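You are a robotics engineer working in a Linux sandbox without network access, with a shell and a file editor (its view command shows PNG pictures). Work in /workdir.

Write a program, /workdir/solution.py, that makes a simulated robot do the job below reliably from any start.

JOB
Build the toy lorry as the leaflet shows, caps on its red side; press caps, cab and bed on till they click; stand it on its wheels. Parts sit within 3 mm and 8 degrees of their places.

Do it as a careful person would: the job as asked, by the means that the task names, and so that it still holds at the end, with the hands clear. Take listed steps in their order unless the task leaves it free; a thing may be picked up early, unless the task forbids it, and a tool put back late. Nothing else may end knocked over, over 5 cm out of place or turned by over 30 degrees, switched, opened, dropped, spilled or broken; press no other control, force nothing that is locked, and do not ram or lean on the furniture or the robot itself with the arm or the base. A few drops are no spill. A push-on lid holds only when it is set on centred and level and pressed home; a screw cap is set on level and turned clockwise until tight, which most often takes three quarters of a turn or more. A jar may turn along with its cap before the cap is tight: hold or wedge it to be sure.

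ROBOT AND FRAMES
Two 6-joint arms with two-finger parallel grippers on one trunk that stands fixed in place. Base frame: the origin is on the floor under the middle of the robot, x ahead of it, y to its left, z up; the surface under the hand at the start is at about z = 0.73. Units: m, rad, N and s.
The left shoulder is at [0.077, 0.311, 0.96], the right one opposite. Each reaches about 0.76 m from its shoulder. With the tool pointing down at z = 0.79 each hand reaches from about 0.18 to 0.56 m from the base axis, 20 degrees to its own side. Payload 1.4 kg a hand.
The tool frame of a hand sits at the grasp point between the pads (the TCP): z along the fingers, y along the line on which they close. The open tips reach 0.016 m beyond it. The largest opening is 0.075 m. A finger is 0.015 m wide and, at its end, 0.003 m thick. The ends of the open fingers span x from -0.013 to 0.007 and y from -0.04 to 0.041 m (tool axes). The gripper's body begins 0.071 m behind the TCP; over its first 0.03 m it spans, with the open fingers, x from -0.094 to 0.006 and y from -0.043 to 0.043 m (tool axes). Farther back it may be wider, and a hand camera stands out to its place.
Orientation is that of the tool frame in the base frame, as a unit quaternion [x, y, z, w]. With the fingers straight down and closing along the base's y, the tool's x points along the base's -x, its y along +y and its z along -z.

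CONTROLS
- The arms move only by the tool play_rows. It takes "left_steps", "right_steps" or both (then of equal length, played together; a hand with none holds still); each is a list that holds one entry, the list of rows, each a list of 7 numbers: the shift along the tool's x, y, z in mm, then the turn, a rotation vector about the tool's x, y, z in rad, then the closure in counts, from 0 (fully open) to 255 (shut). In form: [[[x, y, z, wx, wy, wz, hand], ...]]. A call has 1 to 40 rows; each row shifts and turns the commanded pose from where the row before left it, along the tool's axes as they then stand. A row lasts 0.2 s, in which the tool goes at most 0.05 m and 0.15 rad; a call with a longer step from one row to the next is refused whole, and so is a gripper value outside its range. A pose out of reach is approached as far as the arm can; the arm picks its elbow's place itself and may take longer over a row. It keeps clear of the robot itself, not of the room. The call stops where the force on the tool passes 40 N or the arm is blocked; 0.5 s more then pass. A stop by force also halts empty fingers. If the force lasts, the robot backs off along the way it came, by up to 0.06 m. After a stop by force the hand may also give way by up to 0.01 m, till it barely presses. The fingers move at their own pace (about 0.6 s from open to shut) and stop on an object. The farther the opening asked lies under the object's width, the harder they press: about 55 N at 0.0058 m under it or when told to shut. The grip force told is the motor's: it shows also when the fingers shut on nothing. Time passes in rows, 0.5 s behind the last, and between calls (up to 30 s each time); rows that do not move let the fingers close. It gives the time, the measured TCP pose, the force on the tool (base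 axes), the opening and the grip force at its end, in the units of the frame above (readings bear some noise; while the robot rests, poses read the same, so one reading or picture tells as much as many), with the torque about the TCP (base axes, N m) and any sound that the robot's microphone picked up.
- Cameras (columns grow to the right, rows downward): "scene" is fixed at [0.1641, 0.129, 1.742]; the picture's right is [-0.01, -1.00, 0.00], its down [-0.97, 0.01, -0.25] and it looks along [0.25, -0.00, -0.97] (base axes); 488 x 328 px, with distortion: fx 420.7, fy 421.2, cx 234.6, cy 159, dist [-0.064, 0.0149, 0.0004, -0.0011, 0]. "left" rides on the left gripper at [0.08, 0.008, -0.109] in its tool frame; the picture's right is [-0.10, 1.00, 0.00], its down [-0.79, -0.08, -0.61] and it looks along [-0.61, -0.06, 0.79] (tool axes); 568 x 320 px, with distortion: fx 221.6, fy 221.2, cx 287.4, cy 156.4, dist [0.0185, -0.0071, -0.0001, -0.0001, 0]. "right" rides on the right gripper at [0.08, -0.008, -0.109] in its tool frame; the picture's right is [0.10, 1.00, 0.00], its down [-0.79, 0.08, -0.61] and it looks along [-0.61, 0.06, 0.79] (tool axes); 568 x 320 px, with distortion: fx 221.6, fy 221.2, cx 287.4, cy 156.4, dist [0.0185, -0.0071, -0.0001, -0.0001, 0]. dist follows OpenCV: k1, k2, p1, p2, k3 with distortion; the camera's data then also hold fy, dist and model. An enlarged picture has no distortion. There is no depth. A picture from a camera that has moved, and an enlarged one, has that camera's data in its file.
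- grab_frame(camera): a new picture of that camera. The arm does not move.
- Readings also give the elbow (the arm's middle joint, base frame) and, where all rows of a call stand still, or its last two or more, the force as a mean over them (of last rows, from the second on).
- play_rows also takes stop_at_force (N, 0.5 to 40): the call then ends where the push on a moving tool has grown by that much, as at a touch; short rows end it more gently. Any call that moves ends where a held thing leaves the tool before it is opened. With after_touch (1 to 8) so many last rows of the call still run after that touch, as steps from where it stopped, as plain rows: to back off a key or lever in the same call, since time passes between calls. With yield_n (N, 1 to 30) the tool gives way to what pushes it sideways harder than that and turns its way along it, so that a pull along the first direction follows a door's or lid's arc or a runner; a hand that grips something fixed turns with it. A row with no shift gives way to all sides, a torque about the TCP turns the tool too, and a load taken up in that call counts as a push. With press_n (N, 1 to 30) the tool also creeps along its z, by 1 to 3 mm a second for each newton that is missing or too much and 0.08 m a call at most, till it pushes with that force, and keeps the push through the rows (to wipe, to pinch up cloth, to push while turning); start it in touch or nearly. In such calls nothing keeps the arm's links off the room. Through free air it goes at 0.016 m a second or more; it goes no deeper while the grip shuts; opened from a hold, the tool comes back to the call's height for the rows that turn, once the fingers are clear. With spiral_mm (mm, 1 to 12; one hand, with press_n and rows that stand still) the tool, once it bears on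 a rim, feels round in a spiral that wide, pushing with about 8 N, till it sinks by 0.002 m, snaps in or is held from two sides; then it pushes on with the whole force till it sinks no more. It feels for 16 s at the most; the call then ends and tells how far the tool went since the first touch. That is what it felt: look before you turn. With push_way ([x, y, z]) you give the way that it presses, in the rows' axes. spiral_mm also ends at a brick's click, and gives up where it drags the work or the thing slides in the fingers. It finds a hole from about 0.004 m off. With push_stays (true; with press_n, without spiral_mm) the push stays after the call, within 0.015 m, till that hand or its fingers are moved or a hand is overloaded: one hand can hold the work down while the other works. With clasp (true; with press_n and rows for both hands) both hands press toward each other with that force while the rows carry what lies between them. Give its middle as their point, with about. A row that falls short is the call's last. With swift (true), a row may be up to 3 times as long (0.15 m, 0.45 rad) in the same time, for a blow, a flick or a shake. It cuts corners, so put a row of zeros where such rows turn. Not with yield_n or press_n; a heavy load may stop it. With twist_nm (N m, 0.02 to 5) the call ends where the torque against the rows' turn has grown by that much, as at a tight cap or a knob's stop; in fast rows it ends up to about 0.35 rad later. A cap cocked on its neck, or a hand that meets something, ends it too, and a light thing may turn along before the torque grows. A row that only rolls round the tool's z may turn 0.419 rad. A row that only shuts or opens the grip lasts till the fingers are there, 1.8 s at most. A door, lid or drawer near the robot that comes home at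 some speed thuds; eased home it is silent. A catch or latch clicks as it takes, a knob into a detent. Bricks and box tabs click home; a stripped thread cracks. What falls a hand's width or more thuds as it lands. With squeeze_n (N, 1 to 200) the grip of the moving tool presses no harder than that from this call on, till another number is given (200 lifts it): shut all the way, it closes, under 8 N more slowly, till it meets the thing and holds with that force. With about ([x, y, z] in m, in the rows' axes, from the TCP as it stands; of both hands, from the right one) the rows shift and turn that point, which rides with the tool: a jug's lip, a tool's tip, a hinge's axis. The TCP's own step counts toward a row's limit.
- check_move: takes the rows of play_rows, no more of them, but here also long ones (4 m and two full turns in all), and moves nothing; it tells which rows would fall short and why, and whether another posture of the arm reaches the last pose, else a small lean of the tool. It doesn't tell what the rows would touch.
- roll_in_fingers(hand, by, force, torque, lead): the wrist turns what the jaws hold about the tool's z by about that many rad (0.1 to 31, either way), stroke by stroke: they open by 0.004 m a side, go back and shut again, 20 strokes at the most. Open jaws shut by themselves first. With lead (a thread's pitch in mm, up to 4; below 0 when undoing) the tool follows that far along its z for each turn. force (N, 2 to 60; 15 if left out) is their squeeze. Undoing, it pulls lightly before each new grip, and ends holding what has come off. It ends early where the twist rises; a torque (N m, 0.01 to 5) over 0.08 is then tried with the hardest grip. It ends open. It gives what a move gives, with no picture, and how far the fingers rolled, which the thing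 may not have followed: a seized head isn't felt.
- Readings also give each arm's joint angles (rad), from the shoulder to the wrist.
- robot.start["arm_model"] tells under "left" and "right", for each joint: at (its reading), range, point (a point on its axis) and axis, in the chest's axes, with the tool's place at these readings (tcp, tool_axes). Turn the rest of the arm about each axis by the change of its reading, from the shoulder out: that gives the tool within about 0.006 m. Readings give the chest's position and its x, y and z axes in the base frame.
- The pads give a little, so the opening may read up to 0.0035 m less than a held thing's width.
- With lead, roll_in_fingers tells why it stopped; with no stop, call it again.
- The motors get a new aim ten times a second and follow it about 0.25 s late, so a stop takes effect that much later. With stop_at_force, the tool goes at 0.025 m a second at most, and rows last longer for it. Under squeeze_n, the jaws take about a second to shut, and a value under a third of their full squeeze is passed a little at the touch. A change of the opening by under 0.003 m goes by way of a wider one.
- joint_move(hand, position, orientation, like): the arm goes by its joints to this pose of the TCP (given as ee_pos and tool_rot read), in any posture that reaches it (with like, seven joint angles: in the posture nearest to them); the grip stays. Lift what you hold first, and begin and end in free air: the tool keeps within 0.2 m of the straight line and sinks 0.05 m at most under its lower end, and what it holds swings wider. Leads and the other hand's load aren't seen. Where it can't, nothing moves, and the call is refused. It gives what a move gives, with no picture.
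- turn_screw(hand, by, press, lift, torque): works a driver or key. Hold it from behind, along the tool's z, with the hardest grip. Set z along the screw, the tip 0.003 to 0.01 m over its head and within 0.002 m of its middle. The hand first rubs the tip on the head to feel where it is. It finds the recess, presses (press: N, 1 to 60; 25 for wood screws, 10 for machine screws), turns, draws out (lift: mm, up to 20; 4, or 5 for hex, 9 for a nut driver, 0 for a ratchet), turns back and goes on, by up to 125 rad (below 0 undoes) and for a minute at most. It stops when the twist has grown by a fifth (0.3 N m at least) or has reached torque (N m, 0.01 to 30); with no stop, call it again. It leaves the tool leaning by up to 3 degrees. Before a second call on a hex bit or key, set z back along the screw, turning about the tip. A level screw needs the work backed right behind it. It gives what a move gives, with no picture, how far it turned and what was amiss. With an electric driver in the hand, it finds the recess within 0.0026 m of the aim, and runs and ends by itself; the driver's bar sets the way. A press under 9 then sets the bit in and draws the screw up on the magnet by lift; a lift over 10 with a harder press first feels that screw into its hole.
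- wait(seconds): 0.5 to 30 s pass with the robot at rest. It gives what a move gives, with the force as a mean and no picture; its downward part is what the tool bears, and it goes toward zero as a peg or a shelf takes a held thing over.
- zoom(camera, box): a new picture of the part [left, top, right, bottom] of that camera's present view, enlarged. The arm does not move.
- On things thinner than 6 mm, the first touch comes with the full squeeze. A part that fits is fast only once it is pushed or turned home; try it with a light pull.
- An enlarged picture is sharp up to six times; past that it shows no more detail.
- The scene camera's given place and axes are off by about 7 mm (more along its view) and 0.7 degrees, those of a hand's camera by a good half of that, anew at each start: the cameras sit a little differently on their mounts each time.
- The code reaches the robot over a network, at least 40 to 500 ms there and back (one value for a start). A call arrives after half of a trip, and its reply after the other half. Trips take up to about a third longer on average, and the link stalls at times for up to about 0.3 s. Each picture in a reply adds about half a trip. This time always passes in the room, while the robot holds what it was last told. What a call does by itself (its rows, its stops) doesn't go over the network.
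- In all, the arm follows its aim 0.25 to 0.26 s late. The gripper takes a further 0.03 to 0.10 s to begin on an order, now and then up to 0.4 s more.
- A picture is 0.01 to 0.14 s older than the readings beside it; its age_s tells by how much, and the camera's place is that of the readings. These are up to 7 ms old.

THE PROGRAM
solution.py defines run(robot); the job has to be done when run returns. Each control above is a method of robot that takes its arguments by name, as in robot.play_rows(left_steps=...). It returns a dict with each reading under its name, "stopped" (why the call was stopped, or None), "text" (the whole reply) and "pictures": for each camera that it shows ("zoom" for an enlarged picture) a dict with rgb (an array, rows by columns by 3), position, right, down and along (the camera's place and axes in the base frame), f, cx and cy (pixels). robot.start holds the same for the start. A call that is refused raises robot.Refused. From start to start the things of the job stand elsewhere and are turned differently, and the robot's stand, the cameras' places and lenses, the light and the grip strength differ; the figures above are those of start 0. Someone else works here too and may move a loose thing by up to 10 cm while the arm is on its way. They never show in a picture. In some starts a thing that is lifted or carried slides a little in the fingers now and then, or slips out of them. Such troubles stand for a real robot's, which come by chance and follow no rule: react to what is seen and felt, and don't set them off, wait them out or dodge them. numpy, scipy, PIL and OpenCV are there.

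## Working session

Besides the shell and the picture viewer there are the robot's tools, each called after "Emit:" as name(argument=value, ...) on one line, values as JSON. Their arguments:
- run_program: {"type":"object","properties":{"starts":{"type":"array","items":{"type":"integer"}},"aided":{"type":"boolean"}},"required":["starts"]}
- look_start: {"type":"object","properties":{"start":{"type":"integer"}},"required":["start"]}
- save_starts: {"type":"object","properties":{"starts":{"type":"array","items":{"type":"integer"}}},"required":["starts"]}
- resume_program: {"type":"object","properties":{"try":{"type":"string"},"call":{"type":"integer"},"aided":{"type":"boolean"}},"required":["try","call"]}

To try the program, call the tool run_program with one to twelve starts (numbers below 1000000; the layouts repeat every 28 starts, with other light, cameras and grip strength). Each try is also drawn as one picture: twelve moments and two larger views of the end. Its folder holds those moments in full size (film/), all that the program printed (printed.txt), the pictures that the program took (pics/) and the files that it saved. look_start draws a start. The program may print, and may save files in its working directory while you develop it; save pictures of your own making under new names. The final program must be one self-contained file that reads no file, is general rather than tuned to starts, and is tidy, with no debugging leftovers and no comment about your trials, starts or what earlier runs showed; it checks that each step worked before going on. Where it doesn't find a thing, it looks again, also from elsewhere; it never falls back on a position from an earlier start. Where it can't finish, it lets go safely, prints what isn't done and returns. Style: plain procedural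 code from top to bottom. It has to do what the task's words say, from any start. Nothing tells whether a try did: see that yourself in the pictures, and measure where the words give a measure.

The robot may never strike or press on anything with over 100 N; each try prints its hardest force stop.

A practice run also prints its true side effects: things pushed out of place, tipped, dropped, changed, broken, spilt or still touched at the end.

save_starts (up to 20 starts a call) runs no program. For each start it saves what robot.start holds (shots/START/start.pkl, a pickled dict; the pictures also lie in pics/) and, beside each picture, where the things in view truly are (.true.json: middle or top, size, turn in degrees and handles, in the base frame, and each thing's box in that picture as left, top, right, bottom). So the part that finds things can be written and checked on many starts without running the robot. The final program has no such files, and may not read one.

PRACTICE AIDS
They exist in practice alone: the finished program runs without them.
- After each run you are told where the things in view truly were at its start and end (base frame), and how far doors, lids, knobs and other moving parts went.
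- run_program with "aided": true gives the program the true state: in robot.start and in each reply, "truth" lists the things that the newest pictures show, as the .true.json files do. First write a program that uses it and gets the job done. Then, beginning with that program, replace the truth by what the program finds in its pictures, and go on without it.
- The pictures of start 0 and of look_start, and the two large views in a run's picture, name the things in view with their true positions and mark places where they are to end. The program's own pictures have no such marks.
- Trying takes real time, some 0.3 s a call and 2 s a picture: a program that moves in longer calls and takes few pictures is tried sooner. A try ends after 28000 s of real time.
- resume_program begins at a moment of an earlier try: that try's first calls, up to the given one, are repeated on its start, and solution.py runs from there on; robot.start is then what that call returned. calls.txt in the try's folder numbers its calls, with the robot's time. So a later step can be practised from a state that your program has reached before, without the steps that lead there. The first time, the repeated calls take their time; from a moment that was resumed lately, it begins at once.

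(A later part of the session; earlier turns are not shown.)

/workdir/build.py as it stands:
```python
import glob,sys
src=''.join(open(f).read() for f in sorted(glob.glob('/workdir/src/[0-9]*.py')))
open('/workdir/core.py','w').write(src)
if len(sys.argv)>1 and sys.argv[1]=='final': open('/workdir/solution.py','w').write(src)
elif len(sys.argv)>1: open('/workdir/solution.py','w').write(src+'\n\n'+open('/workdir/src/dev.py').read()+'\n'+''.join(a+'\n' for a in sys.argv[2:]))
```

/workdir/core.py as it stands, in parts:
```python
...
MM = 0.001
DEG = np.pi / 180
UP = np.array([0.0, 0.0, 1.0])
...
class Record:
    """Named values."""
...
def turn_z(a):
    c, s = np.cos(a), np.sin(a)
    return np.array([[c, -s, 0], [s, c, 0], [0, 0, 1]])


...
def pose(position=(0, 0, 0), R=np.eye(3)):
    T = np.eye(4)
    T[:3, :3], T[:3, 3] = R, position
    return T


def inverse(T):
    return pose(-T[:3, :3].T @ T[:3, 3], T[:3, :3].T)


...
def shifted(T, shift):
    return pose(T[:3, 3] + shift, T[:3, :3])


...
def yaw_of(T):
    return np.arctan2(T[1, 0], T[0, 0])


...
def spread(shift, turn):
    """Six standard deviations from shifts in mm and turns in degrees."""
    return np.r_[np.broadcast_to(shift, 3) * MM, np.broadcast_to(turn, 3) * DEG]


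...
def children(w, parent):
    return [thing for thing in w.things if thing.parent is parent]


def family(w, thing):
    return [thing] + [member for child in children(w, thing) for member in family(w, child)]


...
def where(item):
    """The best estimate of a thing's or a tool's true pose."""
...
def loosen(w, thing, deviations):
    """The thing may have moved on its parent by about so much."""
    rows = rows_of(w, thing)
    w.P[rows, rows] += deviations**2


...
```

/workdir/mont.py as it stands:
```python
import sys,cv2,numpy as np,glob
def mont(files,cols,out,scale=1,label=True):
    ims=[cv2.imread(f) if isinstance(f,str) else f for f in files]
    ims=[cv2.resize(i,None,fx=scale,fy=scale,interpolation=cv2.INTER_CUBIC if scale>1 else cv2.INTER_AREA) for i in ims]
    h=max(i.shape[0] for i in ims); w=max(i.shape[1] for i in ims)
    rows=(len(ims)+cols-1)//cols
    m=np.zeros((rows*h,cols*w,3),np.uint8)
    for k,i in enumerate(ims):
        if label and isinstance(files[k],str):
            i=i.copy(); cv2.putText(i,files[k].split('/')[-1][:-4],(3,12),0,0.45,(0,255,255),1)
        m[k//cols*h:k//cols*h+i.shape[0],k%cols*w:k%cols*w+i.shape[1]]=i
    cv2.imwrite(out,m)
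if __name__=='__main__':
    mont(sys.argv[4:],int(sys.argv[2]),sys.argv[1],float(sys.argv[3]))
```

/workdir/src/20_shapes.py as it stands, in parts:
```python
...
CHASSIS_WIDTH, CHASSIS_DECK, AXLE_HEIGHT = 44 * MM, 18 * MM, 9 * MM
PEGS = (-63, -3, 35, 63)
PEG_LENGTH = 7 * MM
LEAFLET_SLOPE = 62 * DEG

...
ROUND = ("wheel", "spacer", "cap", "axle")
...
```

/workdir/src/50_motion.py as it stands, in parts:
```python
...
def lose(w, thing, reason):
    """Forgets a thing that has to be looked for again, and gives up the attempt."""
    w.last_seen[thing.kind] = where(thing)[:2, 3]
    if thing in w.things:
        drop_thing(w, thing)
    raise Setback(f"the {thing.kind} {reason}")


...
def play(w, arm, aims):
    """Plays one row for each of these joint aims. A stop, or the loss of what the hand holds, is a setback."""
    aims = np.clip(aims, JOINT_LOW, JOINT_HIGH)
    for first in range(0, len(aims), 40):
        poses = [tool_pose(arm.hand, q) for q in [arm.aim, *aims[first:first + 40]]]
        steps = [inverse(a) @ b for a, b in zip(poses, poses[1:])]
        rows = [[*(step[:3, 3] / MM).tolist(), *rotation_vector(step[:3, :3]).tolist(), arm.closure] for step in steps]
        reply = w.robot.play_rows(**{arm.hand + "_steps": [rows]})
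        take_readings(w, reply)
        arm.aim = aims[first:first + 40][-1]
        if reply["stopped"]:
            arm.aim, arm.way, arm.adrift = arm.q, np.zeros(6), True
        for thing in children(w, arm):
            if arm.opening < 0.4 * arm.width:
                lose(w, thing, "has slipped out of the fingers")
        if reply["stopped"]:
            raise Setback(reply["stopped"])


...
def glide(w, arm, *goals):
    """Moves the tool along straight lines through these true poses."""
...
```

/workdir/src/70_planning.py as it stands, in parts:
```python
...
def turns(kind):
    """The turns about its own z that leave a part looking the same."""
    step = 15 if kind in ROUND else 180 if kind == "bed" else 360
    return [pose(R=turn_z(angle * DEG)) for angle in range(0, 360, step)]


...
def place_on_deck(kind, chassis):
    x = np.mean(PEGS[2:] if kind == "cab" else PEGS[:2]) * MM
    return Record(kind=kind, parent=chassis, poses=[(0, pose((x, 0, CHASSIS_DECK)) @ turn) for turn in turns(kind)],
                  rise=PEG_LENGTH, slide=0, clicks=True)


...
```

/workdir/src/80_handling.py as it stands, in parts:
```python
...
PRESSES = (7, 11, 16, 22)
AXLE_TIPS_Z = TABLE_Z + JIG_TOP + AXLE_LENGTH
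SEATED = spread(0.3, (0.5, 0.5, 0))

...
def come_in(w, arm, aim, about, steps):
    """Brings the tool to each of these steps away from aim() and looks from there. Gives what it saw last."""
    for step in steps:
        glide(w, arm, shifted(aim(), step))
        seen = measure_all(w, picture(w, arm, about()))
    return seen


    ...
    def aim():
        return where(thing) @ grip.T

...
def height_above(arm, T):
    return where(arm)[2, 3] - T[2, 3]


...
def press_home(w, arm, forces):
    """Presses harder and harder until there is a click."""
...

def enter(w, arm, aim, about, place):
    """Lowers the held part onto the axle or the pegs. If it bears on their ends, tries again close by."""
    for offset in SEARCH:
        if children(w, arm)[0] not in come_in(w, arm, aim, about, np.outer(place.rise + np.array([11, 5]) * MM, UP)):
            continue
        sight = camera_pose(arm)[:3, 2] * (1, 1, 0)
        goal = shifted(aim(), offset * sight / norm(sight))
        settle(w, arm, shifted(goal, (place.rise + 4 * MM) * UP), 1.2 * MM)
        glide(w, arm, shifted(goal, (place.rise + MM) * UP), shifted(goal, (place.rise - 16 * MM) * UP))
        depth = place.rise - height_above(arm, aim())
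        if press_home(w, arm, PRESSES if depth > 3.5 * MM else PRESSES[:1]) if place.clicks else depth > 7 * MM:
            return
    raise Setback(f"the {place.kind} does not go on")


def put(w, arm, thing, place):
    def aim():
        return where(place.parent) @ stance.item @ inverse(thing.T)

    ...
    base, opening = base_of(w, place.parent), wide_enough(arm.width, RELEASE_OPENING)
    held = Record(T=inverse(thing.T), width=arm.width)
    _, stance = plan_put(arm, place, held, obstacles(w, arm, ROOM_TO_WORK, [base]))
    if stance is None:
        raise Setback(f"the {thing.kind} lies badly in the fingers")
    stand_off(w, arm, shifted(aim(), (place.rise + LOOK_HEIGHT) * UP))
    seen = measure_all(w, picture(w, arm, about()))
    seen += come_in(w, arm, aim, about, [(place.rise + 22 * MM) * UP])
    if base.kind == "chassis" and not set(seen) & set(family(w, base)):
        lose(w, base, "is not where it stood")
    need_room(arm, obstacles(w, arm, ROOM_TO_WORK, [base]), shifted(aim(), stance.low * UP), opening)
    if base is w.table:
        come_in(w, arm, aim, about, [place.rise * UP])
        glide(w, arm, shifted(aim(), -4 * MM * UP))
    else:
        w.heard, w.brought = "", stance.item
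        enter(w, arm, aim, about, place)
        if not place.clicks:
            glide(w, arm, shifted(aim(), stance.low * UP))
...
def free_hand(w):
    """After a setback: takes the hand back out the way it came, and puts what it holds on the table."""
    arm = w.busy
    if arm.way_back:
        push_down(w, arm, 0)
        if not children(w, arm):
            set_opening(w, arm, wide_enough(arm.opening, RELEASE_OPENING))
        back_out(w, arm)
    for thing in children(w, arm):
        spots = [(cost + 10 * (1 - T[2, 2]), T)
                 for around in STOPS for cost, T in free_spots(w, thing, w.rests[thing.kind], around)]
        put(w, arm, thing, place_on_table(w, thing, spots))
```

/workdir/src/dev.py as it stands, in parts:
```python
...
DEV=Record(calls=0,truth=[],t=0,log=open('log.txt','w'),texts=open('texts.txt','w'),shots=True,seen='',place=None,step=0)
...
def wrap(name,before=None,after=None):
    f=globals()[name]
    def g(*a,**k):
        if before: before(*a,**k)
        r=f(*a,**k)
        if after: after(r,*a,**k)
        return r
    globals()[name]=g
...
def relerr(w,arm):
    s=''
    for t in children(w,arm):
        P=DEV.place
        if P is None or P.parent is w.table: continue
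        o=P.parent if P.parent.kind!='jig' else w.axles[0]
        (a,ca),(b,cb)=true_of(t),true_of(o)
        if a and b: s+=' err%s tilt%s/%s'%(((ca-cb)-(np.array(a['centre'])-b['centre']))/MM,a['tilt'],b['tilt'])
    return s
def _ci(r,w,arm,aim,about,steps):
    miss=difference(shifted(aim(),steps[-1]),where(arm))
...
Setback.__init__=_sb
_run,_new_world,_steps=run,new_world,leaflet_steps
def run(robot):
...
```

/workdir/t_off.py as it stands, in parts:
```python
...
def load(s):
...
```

```bash
cd /workdir && grep -n -B14 -A16 'slipped' runs/020_start9/log.txt | cut -c1-190; grep -B1 -A3 -iE 'thud|slid|left the|leaves' runs/020_start*/texts.txt | head -30; grep -h HEARD runs/020*/log.txt | awk '{$1="";$2="";print}' | sort | uniq -c
```

```text
365- 716   875  in h10 miss [0.1 1.9 0.2]  | cab+1.00/1.6
366- 718   878  push 0 F [0.6 1.3 0.7] at [ 374.7 -227.6   -0.6]
367- 728   896  look_for cab False [49.  0. 18.] cha-0.44/5.1 whe-0.00/0.8 spa-0.00/0.1 whe-0.30/4.1 spa-0.00/0.1 whe-0.02/2.0 cap-0.00/0.1 cap-0.00/0.1 cap-0.20/3.2 cab-0.18/1.3
368- 735   910  look_for cab False [49.  0. 18.] cha-0.48/4.9 whe-0.00/0.1 spa-0.00/0.1 whe-0.32/4.2 spa-0.30/0.7 whe-0.02/1.8 cap-0.00/0.0 cap-0.00/0.0 cap-0.03/0.1 cab-0.17/1.6
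369- 735   910 MOVE cost 3.6 ('cab', 'chassis') cpu 0
370- 735   910 PICK cab right [ 375. -225.  730.] up [0. 0. 1.] dir 2794 gripcost 0.0 w46
371- 738   915  at lean 20 q [ 12.  10. 125.  28.   1.  15.] | cab+0.46/0.5 bed+1.00/1.0 cha-0.02/0.4 jig+1.00/1.3 whe-0.03/0.2
372- 741   918  in h48 miss [ 0.4  0.5 -2.1]  | cab+0.55/0.9
373- 743   920  in h5 miss [ 0.6  1.1 -1.2]  | cab+0.58/0.8
374- 744   921  settled 1 [1.  0.6 1.3]
375- 745   921  settled 0 [0.9 0.8 0.8]
376- 748   926  held 33.8 [-1.3  0.  -1.1] [ 0.  -0.1  0. ] (0.22, 3.1, 0.83)
377- 748   926 PUT cab on chassis
378- 749   927 STOPPED stopped in row 1 (right hand): the held thing left the tool; the commanded pose is now the measured one
379: 749   927 SETBACK the cab has slipped out of the fingers
380- 752   930 NOTICED cab [ 369.1 -228.9   -0. ] [0. 0. 1.] 1 (0.98, 0.1, 1.0)
381- 753   930 SEARCHED cab 1 calls 4 bed69(568,-126) cha112(348,1) jig61(505,60) lea0(658,-44 up[0. 1. 0.]) cap2(413,105) cap5(415,123) cab2(369,-229)
382- 753   930 MOVE cost 2.9 ('cab', 'chassis') cpu 0
383- 753   930 PICK cab right [ 369.3 -229.4  730. ] up [0. 0. 1.] dir 51 gripcost 0.0 w46
384- 756   935  at lean 30 q [ 14.   2. 137.  15.   3.  14.] | bed+0.96/0.6 cha-0.00/0.2 jig+1.00/1.4 whe-0.03/0.1 cab+0.37/1.2
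385- 759   938  in h48 miss [ 0.8  0.5 -0.8]  | cab+0.57/0.8
386- 761   940  in h5 miss [0.3 0.6 0.8]  | cab+0.49/1.1
387- 762   941  settled 1 [-0.1 -0.2  0.5]
388- 763   941  settled 0 [-0.1  0.4 -0.2]
389- 766   946  held 45.3 [-0.1  0.  -0.3] [-0.  -0.3 -0. ] (0.93, 1.48, 0.91)
390- 766   946 PUT cab on chassis
391- 768   950 NOTICED cap [416.1 152.9  -0. ] [ 0. -0.  1.] 1 (0.73, 0.02, 0.92)
392- 768   950  at lean 30 q [ 46.  33.  96.  31. -23. -37.] | cha+1.00/3.5 jig+1.00/0.5 whe-0.27/2.9 spa-0.00/0.0 whe-0.19/2.2 cap-0.00/0.0 cab+0.99/0.5
393- 771   953 SLID cab [-0.1 -0.1  2.6  0.1 -2.2  0.1] 0.85/6.6 -> 0.99/0.7
394- 771   953  in h29 miss [-0.1 -1.3  0.9]  err[ 1.2 72.8 -1.2] tilt3/0 | cha+0.89/0.9 whe-0.13/4.7 spa-0.17/0.6 whe-0.17/2.2 cap-0.00/0.1 cap-0.00/0.0 cap-0.00/0.0 cab+0.99/0.7 cap+0.74/1
395- 775   956  in h12 miss [ 0.1  0.  -0.9]  err[-0.1 73.9 -1.5] tilt0/0 | whe-0.22/3.2 whe-0.16/3.6 cap-0.00/0.0 cap-0.00/0.0 cab+0.99/0.6 cap-0.60/1.6
runs/020_start9/texts.txt-chest axes: [[1.0, 0.0, 0.0], [0.0, 1.0, 0.0], [0.0, 0.0, 1.0]]
runs/020_start9/texts.txt:stopped in row 1 (right hand): the held thing left the tool; the commanded pose is now the measured one
runs/020_start9/texts.txt-750 play_rows {} t: 929.2
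runs/020_start9/texts.txt-left_ee_pos: [0.287, 0.457, 1.0329]
runs/020_start9/texts.txt-left_tool_rot: [-0.252, 0.962, 0.027, 0.101]
     10   HEARD heard: snap
```

```bash
cd /workdir && python3 - <<'E'
import re
def sub(f,a,b,n=1):
    s=open(f).read(); assert s.count(a)>=1,(f,a); open(f,'w').write(s.replace(a,b) if n==0 else s.replace(a,b,n))
sub('src/20_shapes.py','PEG_LENGTH = 7 * MM','PEG_LENGTH = 7 * MM\nON_DECK_X = {"cab": 53 * MM, "bed": -33 * MM}')
sub('src/70_planning.py','''    x = np.mean(PEGS[2:] if kind == "cab" else PEGS[:2]) * MM
    return Record(kind=kind, parent=chassis, poses=[(0, pose((x, 0, CHASSIS_DECK)) @ turn) for turn in turns(kind)],
                  rise=PEG_LENGTH, slide=0, clicks=True)''','''    poses = [(0, pose((ON_DECK_X[kind], 0, CHASSIS_DECK)) @ turn) for turn in turns(kind)]
    return Record(kind=kind, parent=chassis, poses=poses, rise=PEG_LENGTH, slide=0, clicks=True)''')
sub('src/50_motion.py','''            if arm.opening < 0.4 * arm.width:''','''            if arm.opening < 0.8 * arm.width - 2 * MM or "left the tool" in (reply["stopped"] or ""):''')
sub('src/80_handling.py','''        glide(w, arm, shifted(goal, (place.rise + MM) * UP), shifted(goal, (place.rise - 16 * MM) * UP))
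        depth = place.rise - height_above(arm, aim())
        if press_home(w, arm, PRESSES if depth > 3.5 * MM else PRESSES[:1]) if place.clicks else depth > 7 * MM:
            return
''','''        glide(w, arm, *[shifted(goal, (place.rise - depth) * UP) for depth in (-MM, min(1.5 * place.rise, 16 * MM))])
        depth = place.rise - height_above(arm, aim())
        is_on = press_home(w, arm, PRESSES if depth > 3.5 * MM else PRESSES[:1]) if place.clicks else depth > 7 * MM
        if place.parent.kind == "chassis":
            loosen(w, place.parent, ROLLED)
        if is_on:
            return
''')
sub('src/80_handling.py','''        if children(w, arm)[0] not in come_in(w, arm, aim, about, np.outer(place.rise + np.array([11, 5]) * MM, UP)):
            continue
''','''        seen = come_in(w, arm, aim, about, np.outer(place.rise + np.array([11, 5]) * MM, UP))
        need_lorry(w, place, seen)
        if children(w, arm)[0] not in seen:
            continue
''')
sub('src/80_handling.py','''def enter(w, arm''','''def need_lorry(w, place, seen):
    """The lorry rolls easily: where it is along its length shows by its wheels and caps."""
    if place.parent.kind == "chassis" and not any(thing.kind in ROUND and thing.parent is place.parent for thing in seen):
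        lose(w, place.parent, "is not where it stood")


def enter(w, arm''')
sub('src/80_handling.py','''    if base.kind == "chassis" and not set(seen) & set(family(w, base)):
        lose(w, base, "is not where it stood")
''','''    need_lorry(w, place, seen)
''')
sub('src/80_handling.py','''SEATED = spread(0.3, (0.5, 0.5, 0))''','''SEATED, ROLLED = spread(0.3, (0.5, 0.5, 0)), spread((4, 4, 0), (0, 0, 1))''')
sub('src/80_handling.py','''    for thing in children(w, arm):
        spots''','''    for thing in children(w, arm):
        w.brought = None
        spots''')
sub('src/dev.py','''        if a and b: s+=' err%s tilt%s/%s'%(((ca-cb)-(np.array(a['centre'])-b['centre']))/MM,a['tilt'],b['tilt'])''',
'''        if a and b:
            R=turn_z(b['yaw']*DEG-yaw_of(where(o))) if o.kind=='chassis' else np.eye(3)
            s+=' err%s tilt%s/%s'%((R@(ca-cb)-(np.array(a['centre'])-b['centre']))/MM,a['tilt'],b['tilt'])''')
s=open('src/dev.py').read()
s=s.replace("_run,_new_world","""DEV.mv=open('moves.txt','w')
def _pl0(w,arm,aims): DEV.q0,DEV.a0=arm.q.copy(),arm.aim.copy()
def _pl(r,w,arm,aims): print(DEV.calls,int(arm.hand=='left'),len(aims),len(children(w,arm)),*np.r_[DEV.q0,DEV.a0,aims[max(len(aims)-2,0)],arm.aim,arm.q,arm.force].round(5),file=DEV.mv,flush=True)
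wrap('play',_pl0,_pl)
_run,_new_world""",1)
open('src/dev.py','w').write(s)
E
python3 build.py dev
```

```text
(no output)
```

Emit:
run_program(starts=[1,2,5,6,7,10], aided=true)

```text
start 1: the program ran to its end; ended at 578 s after 438 calls; force stops 0; side effects: none; picture: runs/021_start1/film.png
truly, at the start (base frame, m): lorry chassis middle [0.284, -0.062, 0.742], turned -48.0 degrees; steel axle middle [0.45, 0.165, 0.799], turned -90.0 degrees; toy wheel middle [0.323, 0.34, 0.737], turned 83.0 degrees; short spacer middle [0.338, 0.277, 0.737], turned 94.0 degrees; toy wheel middle [0.267, 0.232, 0.737], turned 114.0 degrees; short spacer middle [0.417, 0.281, 0.737], turned 154.0 degrees; steel axle middle [0.45, 0.055, 0.799], turned -90.0 degrees; toy wheel middle [0.394, 0.112, 0.737], turned 17.0 degrees; short spacer middle [0.175, 0.348, 0.737], turned -147.0 degrees; toy wheel middle [0.487, 0.466, 0.737], turned 55.0 degrees; red cap middle [0.28, 0.162, 0.737], turned 40.0 degrees; red cap middle [0.361, -0.299, 0.737], turned -85.0 degrees; lorry cab middle [0.465, -0.188, 0.755], turned -94.0 degrees; load bed middle [0.227, -0.318, 0.744], turned -22.0 degrees
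truly, at the end (base frame, m): steel axle middle [0.45, 0.165, 0.799], turned -91.0 degrees; toy wheel middle [0.323, 0.34, 0.737], turned 83.0 degrees; short spacer middle [0.45, 0.054, 0.827], turned 14.0 degrees; toy wheel middle [0.45, 0.164, 0.755], turned 157.0 degrees; short spacer middle [0.45, 0.164, 0.769], turned 124.0 degrees; steel axle middle [0.45, 0.055, 0.799], turned -90.0 degrees; toy wheel middle [0.45, 0.054, 0.755], turned 47.0 degrees; short spacer middle [0.175, 0.348, 0.737], turned -147.0 degrees; toy wheel middle [0.487, 0.466, 0.737], turned 55.0 degrees; red cap middle [0.28, 0.162, 0.737], turned 40.0 degrees; lorry cab middle [0.465, -0.188, 0.755], turned -94.0 degrees; load bed middle [0.227, -0.318, 0.744], turned -22.0 degrees
Setback: the spacer is not where it was.
Setback: the spacer is not where it was.
Setback: the spacer is not where it was.
Setback: the spacer does not show between the fingers.
Setback: the spacer is not where it was.
Setback: the spacer is not where it was.
Setback: the spacer is not where it was.
Setback: the spacer is not where it was.
Not done: put a spacer on axle 2 (layer 4); put a wheel on axle 1 (layer 5); put a wheel on axle 2 (layer 5); put a cap on axle 1 (layer 6); put a cap on axle 2 (layer 6); stand the lorry on its wheels; press the cab on; press the bed on

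start 2: the program ran to its end; ended at 774 s after 625 calls; force stops 0; side effects: none; picture: runs/021_start2/film.png
truly, at the start (base frame, m): lorry chassis middle [0.425, -0.039, 0.742], turned -76.0 degrees; steel axle middle [0.55, -0.035, 0.799], turned -90.0 degrees; toy wheel middle [0.577, 0.224, 0.737], turned -127.0 degrees; short spacer middle [0.427, -0.243, 0.737], turned -91.0 degrees; toy wheel middle [0.408, 0.193, 0.737], turned -35.0 degrees; short spacer middle [0.491, -0.156, 0.737], turned 32.0 degrees; steel axle middle [0.55, -0.145, 0.799], turned -90.0 degrees; toy wheel middle [0.549, 0.137, 0.737], turned -84.0 degrees; short spacer middle [0.478, 0.115, 0.737], turned 76.0 degrees; toy wheel middle [0.315, -0.115, 0.737], turned -97.0 degrees; short spacer middle [0.501, 0.013, 0.737], turned -62.0 degrees; red cap middle [0.51, -0.268, 0.737], turned 10.0 degrees; red cap middle [0.458, -0.23, 0.737], turned 124.0 degrees; lorry cab middle [0.308, -0.221, 0.755], turned -127.0 degrees; load bed middle [0.596, -0.271, 0.744], turned -54.0 degrees
truly, at the end (base frame, m): lorry chassis middle [0.403, -0.009, 0.758], turned -92.0 degrees; steel axle middle [0.401, -0.064, 0.755], turned 88.0 degrees; toy wheel middle [0.357, -0.063, 0.756], turned 88.0 degrees; toy wheel middle [0.361, 0.047, 0.756], turned 88.0 degrees; steel axle middle [0.404, 0.046, 0.755], turned 88.0 degrees; toy wheel middle [0.445, -0.066, 0.756], turned 88.0 degrees; short spacer middle [0.372, -0.063, 0.755], turned -92.0 degrees; short spacer middle [0.431, -0.065, 0.755], turned 88.0 degrees; load bed middle [0.596, -0.271, 0.744], turned -54.0 degrees
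Setback: the chassis has slipped out of the fingers.
Setback: the bed is not where it was.
Setback: the bed is not where it was.
Setback: the bed is not where it was.
Setback: the bed is not where it was.
Setback: the bed is not where it was.
Setback: the bed is not where it was.
Setback: the bed is not where it was.
Setback: the bed is not where it was.
Not done: press the bed on

start 5: the program ran to its end; ended at 909 s after 537 calls; force stops 0; side effects: none; picture: runs/021_start5/film.png
truly, at the start (base frame, m): lorry chassis middle [0.372, 0.005, 0.742], turned 65.0 degrees; steel axle middle [0.5, 0.015, 0.799], turned -90.0 degrees; toy wheel middle [0.435, 0.399, 0.737], turned 13.0 degrees; short spacer middle [0.416, -0.113, 0.737], turned 157.0 degrees; toy wheel middle [0.54, 0.239, 0.737], turned 167.0 degrees; short spacer middle [0.423, -0.214, 0.737], turned 119.0 degrees; steel axle middle [0.5, -0.095, 0.799], turned -90.0 degrees; toy wheel middle [0.449, 0.297, 0.737], turned 172.0 degrees; toy wheel middle [0.365, 0.231, 0.737], turned 24.0 degrees; short spacer middle [0.575, 0.012, 0.737], turned -98.0 degrees; red cap middle [0.407, -0.294, 0.737], turned -151.0 degrees; red cap middle [0.501, -0.199, 0.737], turned -24.0 degrees; lorry cab middle [0.338, -0.211, 0.755], turned -152.0 degrees; load bed middle [0.412, -0.359, 0.744], turned 176.0 degrees
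truly, at the end (base frame, m): lorry chassis middle [0.496, -0.04, 0.798], turned 90.0 degrees; steel axle middle [0.5, 0.015, 0.799], turned -90.0 degrees; toy wheel middle [0.435, 0.399, 0.737], turned 13.0 degrees; short spacer middle [0.5, -0.095, 0.769], turned -175.0 degrees; toy wheel middle [0.5, 0.015, 0.755], turned 151.0 degrees; short spacer middle [0.5, -0.095, 0.827], turned 133.0 degrees; steel axle middle [0.5, -0.095, 0.799], turned -90.0 degrees; toy wheel middle [0.449, 0.297, 0.737], turned 172.0 degrees; toy wheel middle [0.5, -0.095, 0.755], turned -7.0 degrees; short spacer middle [0.5, 0.015, 0.769], turned -86.0 degrees; red cap middle [0.407, -0.294, 0.737], turned -151.0 degrees; red cap middle [0.501, -0.199, 0.737], turned -24.0 degrees; lorry cab middle [0.338, -0.211, 0.755], turned -152.0 degrees; load bed middle [0.412, -0.359, 0.744], turned 176.0 degrees
Setback: the spacer is not where it was.
Setback: no hand can bring a spacer to its place.
Setback: the spacer is not where it was.
Setback: no hand can bring a spacer to its place.
Setback: the spacer is not where it was.
Setback: no hand can bring a spacer to its place.
Setback: the spacer is not where it was.
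Setback: no hand can bring a spacer to its place.
Setback: the spacer is not where it was.
Not done: put a spacer on axle 2 (layer 4); put a wheel on axle 1 (layer 5); put a wheel on axle 2 (layer 5); put a cap on axle 1 (layer 6); put a cap on axle 2 (layer 6); stand the lorry on its wheels; press the cab on; press the bed on

start 6: the program ran to its end; ended at 2114 s after 1187 calls; force stops 0; side effects: none; picture: runs/021_start6/film.png
truly, at the start (base frame, m): lorry chassis middle [0.393, 0.073, 0.742], turned 66.0 degrees; steel axle middle [0.5, 0.065, 0.799], turned -90.0 degrees; toy wheel middle [0.393, 0.368, 0.737], turned 92.0 degrees; short spacer middle [0.419, -0.072, 0.737], turned -29.0 degrees; toy wheel middle [0.302, 0.295, 0.737], turned 48.0 degrees; steel axle middle [0.5, -0.045, 0.799], turned -90.0 degrees; toy wheel middle [0.288, 0.083, 0.737], turned -176.0 degrees; short spacer middle [0.28, -0.027, 0.737], turned -140.0 degrees; toy wheel middle [0.53, 0.278, 0.737], turned -2.0 degrees; short spacer middle [0.397, 0.2, 0.737], turned 19.0 degrees; red cap middle [0.407, -0.363, 0.737], turned -89.0 degrees; red cap middle [0.378, -0.056, 0.737], turned -92.0 degrees; lorry cab middle [0.288, -0.321, 0.755], turned 169.0 degrees; load bed middle [0.318, -0.116, 0.744], turned 83.0 degrees; leaflet middle [0.738, 0.125, 0.863], turned -92.0 degrees
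truly, at the end (base frame, m): lorry chassis middle [0.496, 0.01, 0.798], turned 90.0 degrees; toy wheel middle [0.393, 0.368, 0.737], turned 92.0 degrees; short spacer middle [0.5, -0.045, 0.769], turned -32.0 degrees; toy wheel middle [0.302, 0.295, 0.737], turned 48.0 degrees; steel axle middle [0.5, -0.045, 0.799], turned -90.0 degrees; toy wheel middle [0.5, -0.045, 0.755], turned -176.0 degrees; short spacer middle [0.5, -0.045, 0.827], turned -122.0 degrees; toy wheel middle [0.5, 0.065, 0.755], turned -31.0 degrees; short spacer middle [0.5, 0.065, 0.769], turned 4.0 degrees; red cap middle [0.407, -0.363, 0.737], turned -89.0 degrees; red cap middle [0.378, -0.056, 0.737], turned -92.0 degrees; lorry cab middle [0.288, -0.321, 0.755], turned 169.0 degrees; load bed middle [0.318, -0.116, 0.744], turned 83.0 degrees
Setback: no hand can bring a spacer to its place.
Setback: no hand can bring a spacer to its place.
Setback: the spacer is not where it was.
Setback: no hand can bring a spacer to its place.
Setback: no hand can bring a spacer to its place.
Setback: no hand can bring a spacer to its place.
Setback: no hand can bring a spacer to its place.
Setback: no hand can bring a spacer to its place.
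Not done: put a spacer on axle 2 (layer 4); put a wheel on axle 1 (layer 5); put a wheel on axle 2 (layer 5); put a cap on axle 1 (layer 6); put a cap on axle 2 (layer 6); stand the lorry on its wheels; press the cab on; press the bed on

start 7: the program ran to its end; ended at 800 s after 547 calls; force stops 0; side effects: none; picture: runs/021_start7/film.png
truly, at the start (base frame, m): lorry chassis middle [0.431, 0.031, 0.742], turned 137.0 degrees; steel axle middle [0.484, 0.152, 0.799], turned -45.0 degrees; toy wheel middle [0.426, 0.131, 0.737], turned 131.0 degrees; short spacer middle [0.381, 0.171, 0.737], turned -170.0 degrees; toy wheel middle [0.241, 0.26, 0.737], turned -115.0 degrees; short spacer middle [0.485, 0.273, 0.737], turned -135.0 degrees; steel axle middle [0.562, 0.074, 0.799], turned -45.0 degrees; toy wheel middle [0.358, 0.239, 0.737], turned -122.0 degrees; short spacer middle [0.547, 0.203, 0.737], turned 132.0 degrees; toy wheel middle [0.325, -0.015, 0.737], turned 7.0 degrees; short spacer middle [0.257, 0.193, 0.737], turned -79.0 degrees; red cap middle [0.685, 0.023, 0.737], turned -33.0 degrees; red cap middle [0.508, -0.164, 0.737], turned 90.0 degrees; lorry cab middle [0.408, -0.086, 0.755], turned -141.0 degrees; load bed middle [0.617, -0.05, 0.744], turned 94.0 degrees; small enamel tin middle [0.318, 0.728, 0.766], turned -45.0 degrees
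truly, at the end (base frame, m): lorry chassis middle [0.521, 0.111, 0.798], turned 135.0 degrees; toy wheel middle [0.562, 0.074, 0.755], turned 86.0 degrees; short spacer middle [0.484, 0.153, 0.769], turned -180.0 degrees; toy wheel middle [0.484, 0.152, 0.841], turned -55.0 degrees; steel axle middle [0.562, 0.074, 0.799], turned -46.0 degrees; toy wheel middle [0.484, 0.152, 0.755], turned -122.0 degrees; toy wheel middle [0.562, 0.075, 0.841], turned 23.0 degrees; short spacer middle [0.484, 0.152, 0.827], turned -16.0 degrees; red cap middle [0.685, 0.023, 0.737], turned -33.0 degrees; red cap middle [0.562, 0.074, 0.857], turned 105.0 degrees; lorry cab middle [0.408, -0.086, 0.755], turned -141.0 degrees; load bed middle [0.617, -0.05, 0.744], turned 94.0 degrees; small enamel tin middle [0.318, 0.728, 0.766], turned -45.0 degrees; leaflet middle [0.656, 0.31, 0.863], turned -49.0 degrees
Setback: the cap does not show between the fingers.
Setback: the cap does not show between the fingers.
Setback: the cap does not show between the fingers.
Setback: the cap does not show between the fingers.
Setback: the cap does not show between the fingers.
Setback: the cap does not show between the fingers.
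Setback: the cap does not show between the fingers.
Setback: the cap does not show between the fingers.
Not done: put a cap on axle 2 (layer 6); stand the lorry on its wheels; press the cab on; press the bed on

start 10: the program ran to its end; ended at 671 s after 601 calls; force stops 0; side effects: none; picture: runs/021_start10/film.png
truly, at the start (base frame, m): lorry chassis middle [0.374, -0.06, 0.742], turned 109.0 degrees; steel axle middle [0.55, -0.035, 0.799], turned -90.0 degrees; toy wheel middle [0.615, 0.076, 0.737], turned 51.0 degrees; short spacer middle [0.457, -0.051, 0.737], turned -58.0 degrees; toy wheel middle [0.624, -0.182, 0.737], turned -121.0 degrees; short spacer middle [0.442, 0.239, 0.737], turned 30.0 degrees; steel axle middle [0.55, -0.145, 0.799], turned -90.0 degrees; toy wheel middle [0.6, 0.309, 0.737], turned -115.0 degrees; short spacer middle [0.486, -0.011, 0.737], turned 126.0 degrees; toy wheel middle [0.351, 0.285, 0.737], turned 151.0 degrees; short spacer middle [0.41, 0.145, 0.737], turned -104.0 degrees; red cap middle [0.492, -0.165, 0.737], turned 149.0 degrees; red cap middle [0.507, -0.385, 0.737], turned 12.0 degrees; lorry cab middle [0.444, -0.263, 0.755], turned 150.0 degrees; load bed middle [0.322, -0.463, 0.744], turned -77.0 degrees
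truly, at the end (base frame, m): lorry chassis middle [0.382, -0.015, 0.758], turned -91.0 degrees; toy wheel middle [0.424, -0.071, 0.756], turned -91.0 degrees; short spacer middle [0.413, 0.04, 0.755], turned 89.0 degrees; toy wheel middle [0.427, 0.039, 0.756], turned 89.0 degrees; short spacer middle [0.351, -0.069, 0.755], turned 89.0 degrees; steel axle middle [0.383, 0.041, 0.755], turned 89.0 degrees; toy wheel middle [0.339, 0.042, 0.756], turned -91.0 degrees; toy wheel middle [0.337, -0.069, 0.756], turned -91.0 degrees; short spacer middle [0.353, 0.041, 0.755], turned 89.0 degrees; red cap middle [0.322, -0.068, 0.755], turned -91.0 degrees; red cap middle [0.325, 0.042, 0.755], turned -91.0 degrees; lorry cab middle [0.381, -0.068, 0.789], turned -91.0 degrees; load bed middle [0.383, 0.018, 0.778], turned 89.0 degrees
Setback: the chassis has slipped out of the fingers.
Setback: stopped in row 6 (right hand): the arm was blocked; the commanded pose is now the measured one.
The lorry is built and stands on its wheels.
```

```bash
cd /workdir && for s in 1 5 6; do echo == $s; grep SURVEY runs/021_start$s/log.txt | cut -c1-330; awk '/STEP 8/,0' runs/021_start$s/log.txt | cut -c1-190 | head -24; done
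```

```text
== 1
 138   219 SURVEY cab52(480,-181) bed25(244,-317) cha61(296,-59) whe25(490,475) whe25(328,346) whe57(404,118) whe30(274,236) jig59(460,117) lea0(634,149 up[0. 1. 0.]) cap24(377,-295) spa27(592,200) cap28(288,166) spa22(424,288) spa23(344,283) spa1(180,350)
 345   470 STEP 8 fit_on_axle spacer 1 0.07200000000000001 cpu 75
 345   470 MOVE cost 7.3 ('spacer', 'axle') cpu 0
 345   470 PICK spacer left [179.  349.7 730. ] up [ 0. -0.  1.] dir 0 gripcost 0.0 w11
 348   476  at lean 20 q [ 18.  19. 138.  44.  -1.   5.] | jig+1.00/0.2 cap+1.00/0.4
 349   476 SETBACK the spacer is not where it was
 350   478  push 0 F [0.  0.2 0. ] at 
 355   483 NOTICED spacer [178.1 349.8  -0. ] [-0. -0.  1.] 1 (1.0, 0.02, 1.0)
 356   483 SEARCHED spacer 1 calls 4 cab68(479,-182) bed29(243,-317) whe34(489,474) whe27(327,346) jig80(459,116) lea0(634,149 up[0. 1. 0.]) cap27(376,-295) cap33(287,166) spa2(178,350)
 356   483 MOVE cost 9.2 ('spacer', 'axle') cpu 0
 356   483 PICK spacer left [178.2 350.3 730. ] up [ 0. -0.  1.] dir 0 gripcost 0.0 w11
 359   488  at lean 20 q [ 18.  19. 138.  44.  -2.   5.] | jig+1.00/0.4 cap+1.00/0.9
 360   488 SETBACK the spacer is not where it was
 361   490  push 0 F [-1.2 -0.4  1. ] at 
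 366   495 NOTICED spacer [178.4 349.8  -0. ] [ 0. -0.  1.] 1 (1.0, 0.02, 1.0)
 367   495 SEARCHED spacer 1 calls 4 cab69(479,-182) bed30(243,-317) whe35(489,474) whe27(327,345) jig81(459,116) lea0(634,149 up[0. 1. 0.]) cap28(376,-295) cap35(287,165) spa2(178,350)
 367   495 MOVE cost 8.3 ('spacer', 'axle') cpu 0
 367   495 PICK spacer left [178.2 349.8 730. ] up [ 0. -0.  1.] dir 0 gripcost 0.0 w11
 370   500  at lean 20 q [ 18.  20. 137.  44.  -1.   5.] | jig+1.00/0.7 cap+1.00/0.8
 371   500 SETBACK the spacer is not where it was
 372   502  push 0 F [-0.4 -0.6  0.5] at 
 377   508 NOTICED spacer [178.7 349.7  -0. ] [ 0. -0.  1.] 1 (1.0, 0.03, 1.0)
 378   508 SEARCHED spacer 1 calls 4 cab70(479,-182) bed31(243,-317) whe36(489,474) whe27(327,345) jig82(459,116) lea0(634,149 up[0. 1. 0.]) cap29(376,-295) cap37(287,165) spa2(178,350)
 378   508 MOVE cost 11.6 ('spacer', 'axle') cpu 0
 378   508 PICK spacer left [178.3 349.6 730. ] up [0. 0. 1.] dir 0 gripcost 0.0 w11
== 5
  97   161 SURVEY cab31(333,-219) cha50(373,-3) jig34(501,-52) whe18(447,389) whe22(459,286) whe20(373,224) bed21(404,-370) whe23(548,226) lea0(636,-39 up[-0.  1.  0.]) cap23(498,-211) cap16(401,-304) spa12(576,-2) spa20(419,-225) spa32(414,-123) spa1(366,-197)
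 295   434 STEP 8 fit_on_axle spacer 1 0.07200000000000001 cpu 66
 295   434 MOVE cost inf  cpu 6
 419   664 NOTICED spacer [ 173.6 -354.3    0. ] [ 0. -0.  1.] 1 (0.78, 0.07, 0.75)
 420   664 SEARCHED spacer 2 calls 125 cab52(333,-219) jig97(500,-53) whe42(447,388) whe51(459,286) bed40(404,-370) lea0(636,-39 up[-0.  1.  0.]) cap54(497,-212) cap35(401,-304) spa13(533,26
 420   664 SETBACK no hand can bring a spacer to its place
 420   664 MOVE cost 9.3 ('spacer', 'axle') cpu 1
 420   664 PICK spacer right [ 173.7 -354.4  730. ] up [ 0. -0.  1.] dir 0 gripcost 0.0 w11
 424   673  at lean 20 q [-19.  18. 140.  41.   1.  -5.] | cab+0.73/0.8
 425   673 SETBACK the spacer is not where it was
 426   676  push 0 F [ 0.3  0.  -0.1] at 
 428   678 MOVE cost inf  cpu 6
 495   818 NOTICED spacer [ 361.7 -193.     0. ] [-0. -0.  1.] 1 (0.75, 0.01, 0.67)
 496   818 SEARCHED spacer 2 calls 68 cab64(333,-219) jig122(500,-53) whe50(447,389) whe64(459,286) bed48(404,-370) lea0(636,-39 up[-0.  1.  0.]) cap67(497,-212) cap43(401,-304) spa19(533,26
 496   818 SETBACK no hand can bring a spacer to its place
 496   818 MOVE cost 29.5 ('spacer', 'table') cpu 5
 496   818 PICK spacer right [ 361.7 -193.   730. ] up [-0. -0.  1.] dir 0 gripcost 8.0 w11
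 500   831  at lean 0 q [ 22.  32. 107.  39.  -1.  -9.] | cab+0.36/1.4 whe+1.00/0.5 whe+1.00/0.2 cap+1.00/0.0 cap+1.00/0.1
 501   831 SETBACK the spacer is not where it was
 502   833  push 0 F [ 1.1 -0.5  0.3] at 
 504   836 MOVE cost inf  cpu 6
 511   852 NOTICED spacer [ 366.9 -204.8    0. ] [0. 0. 1.] 1 (0.75, 0.01, 0.67)
 512   852 SEARCHED spacer 2 calls 8 cab67(333,-219) jig126(500,-53) whe52(447,389) whe68(459,286) bed49(404,-370) lea0(636,-39 up[-0.  1.  0.]) cap71(497,-212) cap45(401,-304) spa19(533,26)
 512   852 SETBACK no hand can bring a spacer to its place
 512   852 MOVE cost 42.3 ('spacer', 'table') cpu 5
== 6
 121   206 SURVEY whe32(288,83) bed34(320,-118) cha39(393,73) jig32(501,11) whe18(391,370) whe18(300,296) whe21(529,280) lea0(644,132 up[0. 1. 0.]) cap29(380,-57) spa25(421,-72) spa26(281,-28) cap23(411,-366) spa16(396,200) cab38(291,-324) spa1(533,73)
 315   469 STEP 8 fit_on_axle spacer 1 0.07200000000000001 cpu 73
 315   469 MOVE cost inf  cpu 6
 449   721 SEARCHED spacer 2 calls 134 bed60(319,-116) jig96(500,13) whe38(389,371) whe35(299,297) lea0(644,132 up[0. 1. 0.]) cap70(379,-55) cap45(411,-364) cab60(291,-322) spa11(532,74)
 449   721 SETBACK no hand can bring a spacer to its place
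 449   721 MOVE cost inf  cpu 6
 526   881 NOTICED spacer [182.3 322.3  -0. ] [ 0. -0.  1.] 1 (0.83, 0.02, 1.0)
 527   881 SEARCHED spacer 2 calls 78 bed75(319,-116) jig126(500,13) whe49(389,371) whe46(299,297) lea0(644,132 up[0. 1. 0.]) cap95(379,-55) cap53(411,-363) cab69(291,-322) spa14(531,74) spa
 527   881 SETBACK no hand can bring a spacer to its place
 527   881 MOVE cost 8.0 ('spacer', 'axle') cpu 1
 527   881 PICK spacer left [182.4 322.  730. ] up [ 0. -0.  1.] dir 0 gripcost 0.0 w11
 530   888  at lean 20 q [ 11.  18. 139.  42.   0.  -4.] | 
 531   888 SETBACK the spacer is not where it was
 532   890  push 0 F [-0.5  0.1  0.7] at 
 534   892 MOVE cost inf  cpu 6
 658  1120 SEARCHED spacer 2 calls 124 bed98(319,-116) jig165(500,13) whe66(388,371) whe62(299,297) lea0(644,132 up[0. 1. 0.]) cap131(379,-55) cap70(411,-363) cab85(291,-322) spa18(531,74)
 658  1120 SETBACK no hand can bring a spacer to its place
 658  1120 MOVE cost inf  cpu 6
 790  1368 SEARCHED spacer 2 calls 132 bed121(319,-116) jig201(499,13) whe85(388,371) whe78(298,296) lea0(644,132 up[0. 1. 0.]) cap168(379,-55) cap86(411,-363) cab102(291,-322) spa21(531,74)
 790  1368 SETBACK no hand can bring a spacer to its place
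 790  1368 MOVE cost inf  cpu 6
 885  1560 NOTICED bed [ 319.  -115.5   -0.1] [0. 0. 1.] 141 (0.74, 0.81, 1.0)
 922  1614 SEARCHED spacer 2 calls 132 bed144(319,-116) jig238(499,13) whe103(388,370) whe94(298,296) lea0(644,132 up[0. 1. 0.]) cap204(378,-55) cap102(411,-363) cab119(291,-322) spa24(531,7
 922  1614 SETBACK no hand can bring a spacer to its place
 922  1614 MOVE cost inf  cpu 6
```

```bash
cd /workdir && ls runs/021_start6/pics | head -3; ls runs/021_start6/pics | wc -l; python3 - <<'E'
import pickle,sys,types,glob
from t_off import *
sys.modules['rec']=types.ModuleType('rec'); sys.modules['rec'].Record=Record
for s,c in ((5,97),(6,121)):
    calls,step,w=pickle.load(open('runs/021_start%d/w%04d.pkl'%(s,c),'rb'))
    for t in w.things:
        if t.kind=='spacer': print(s,(inverse(where(w.jig))@where(t))[:3,3]*1000,t.seen)
E
grep -n 'SEARCHED' runs/021_start6/log.txt | head -3 | cut -c1-400; grep -n 'SEARCHED' runs/021_start5/log.txt | head -2 | cut -c1-400
```

```text
000_left.json
000_left.png
000_right.json
1244
5 [ 52.079 -74.445   0.126] 12
5 [-174.808   77.232    0.044] 20
5 [-73.273  84.305   0.034] 32
5 [-148.157  130.773    0.028] 1
6 [-82.302  81.109   0.08 ] 25
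6 [-36.585 220.812  -0.053] 26
6 [190.622 103.204  -0.171] 16
6 [ 61.526 -32.402   0.119] 1
4: 121   206 SEARCHED spacer 4 calls 83 whe32(288,83) bed34(320,-118) cha39(393,73) jig32(501,11) whe18(391,370) whe18(300,296) whe21(529,280) lea0(644,132 up[0. 1. 0.]) cap29(380,-57) spa25(421,-72) spa26(281,-28) cap23(411,-366) spa16(396,200) cab38(291,-324) spa1(533,73)
113: 449   721 SEARCHED spacer 2 calls 134 bed60(319,-116) jig96(500,13) whe38(389,371) whe35(299,297) lea0(644,132 up[0. 1. 0.]) cap70(379,-55) cap45(411,-364) cab60(291,-322) spa11(532,74)
117: 527   881 SEARCHED spacer 2 calls 78 bed75(319,-116) jig126(500,13) whe49(389,371) whe46(299,297) lea0(644,132 up[0. 1. 0.]) cap95(379,-55) cap53(411,-363) cab69(291,-322) spa14(531,74) spa1(182,322)
3:  97   161 SEARCHED spacer 4 calls 59 cab31(333,-219) cha50(373,-3) jig34(501,-52) whe18(447,389) whe22(459,286) whe20(373,224) bed21(404,-370) whe23(548,226) lea0(636,-39 up[-0.  1.  0.]) cap23(498,-211) cap16(401,-304) spa12(576,-2) spa20(419,-225) spa32(414,-123) spa1(366,-197)
117: 420   664 SEARCHED spacer 2 calls 125 cab52(333,-219) jig97(500,-53) whe42(447,388) whe51(459,286) bed40(404,-370) lea0(636,-39 up[-0.  1.  0.]) cap54(497,-212) cap35(401,-304) spa13(533,26) spa1(174,-354)
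```

```bash
cd /workdir && ls runs/021_start6/pics | sed -n 200,210p; python3 mont.py v/a.png 2 1.2 runs/021_start6/o0119.jpg runs/021_start6/o0121.jpg runs/021_start6/o0526.jpg runs/021_start5/o0096.jpg runs/021_start5/o0419.jpg runs/021_start5/o0097.jpg; ls runs/021_start6/o011* runs/021_start6/o012*
```

```text
1089_zoom.png
1090_zoom.json
1090_zoom.png
1093_zoom.json
1093_zoom.png
1094_zoom.json
1094_zoom.png
1097_zoom.json
1097_zoom.png
1098_zoom.json
1098_zoom.png
runs/021_start6/o0111.jpg
runs/021_start6/o0112.jpg
runs/021_start6/o0114.jpg
runs/021_start6/o0115.jpg
runs/021_start6/o0117.jpg
runs/021_start6/o0118.jpg
runs/021_start6/o0120.jpg
runs/021_start6/o0121.jpg
runs/021_start6/o0124.jpg
runs/021_start6/o0125.jpg
runs/021_start6/o0127.jpg
runs/021_start6/o0129.jpg[ WARN:0@0.009] global loadsave.cpp:275 findDecoder imread_('runs/021_start6/o0119.jpg'): can't open/read file: check file path/integrity
Traceback (most recent call last):
  File "/workdir/mont.py", line 14, in <module>
    mont(sys.argv[4:],int(sys.argv[2]),sys.argv[1],float(sys.argv[3]))
    ~~~~^^^^^^^^^^^^^^^^^^^^^^^^^^^^^^^^^^^^^^^^^^^^^^^^^^^^^^^^^^^^^^
  File "/workdir/mont.py", line 4, in mont
    ims=[cv2.resize(i,None,fx=scale,fy=scale,interpolation=cv2.INTER_CUBIC if scale>1 else cv2.INTER_AREA) for i in ims]
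         ~~~~~~~~~~^^^^^^^^^^^^^^^^^^^^^^^^^^^^^^^^^^^^^^^^^^^^^^^^^^^^^^^^^^^^^^^^^^^^^^^^^^^^^^^^^^^^^^^
cv2.error: OpenCV(4.12.0) /io/opencv/modules/imgproc/src/resize.cpp:4208: error: (-215:Assertion failed) !ssize.empty() in function 'resize'
```

View /workdir/v/a.png

```text
The path /workdir/v/a.png does not exist. Please provide a valid path.
```

```bash
cd /workdir && python3 mont.py v/a.png 2 1.2 runs/021_start6/o0120.jpg runs/021_start6/o0121.jpg runs/021_start6/o0526.jpg runs/021_start5/o0096.jpg runs/021_start5/o0419.jpg runs/021_start5/o0097.jpg
```

```text
(no output)
```

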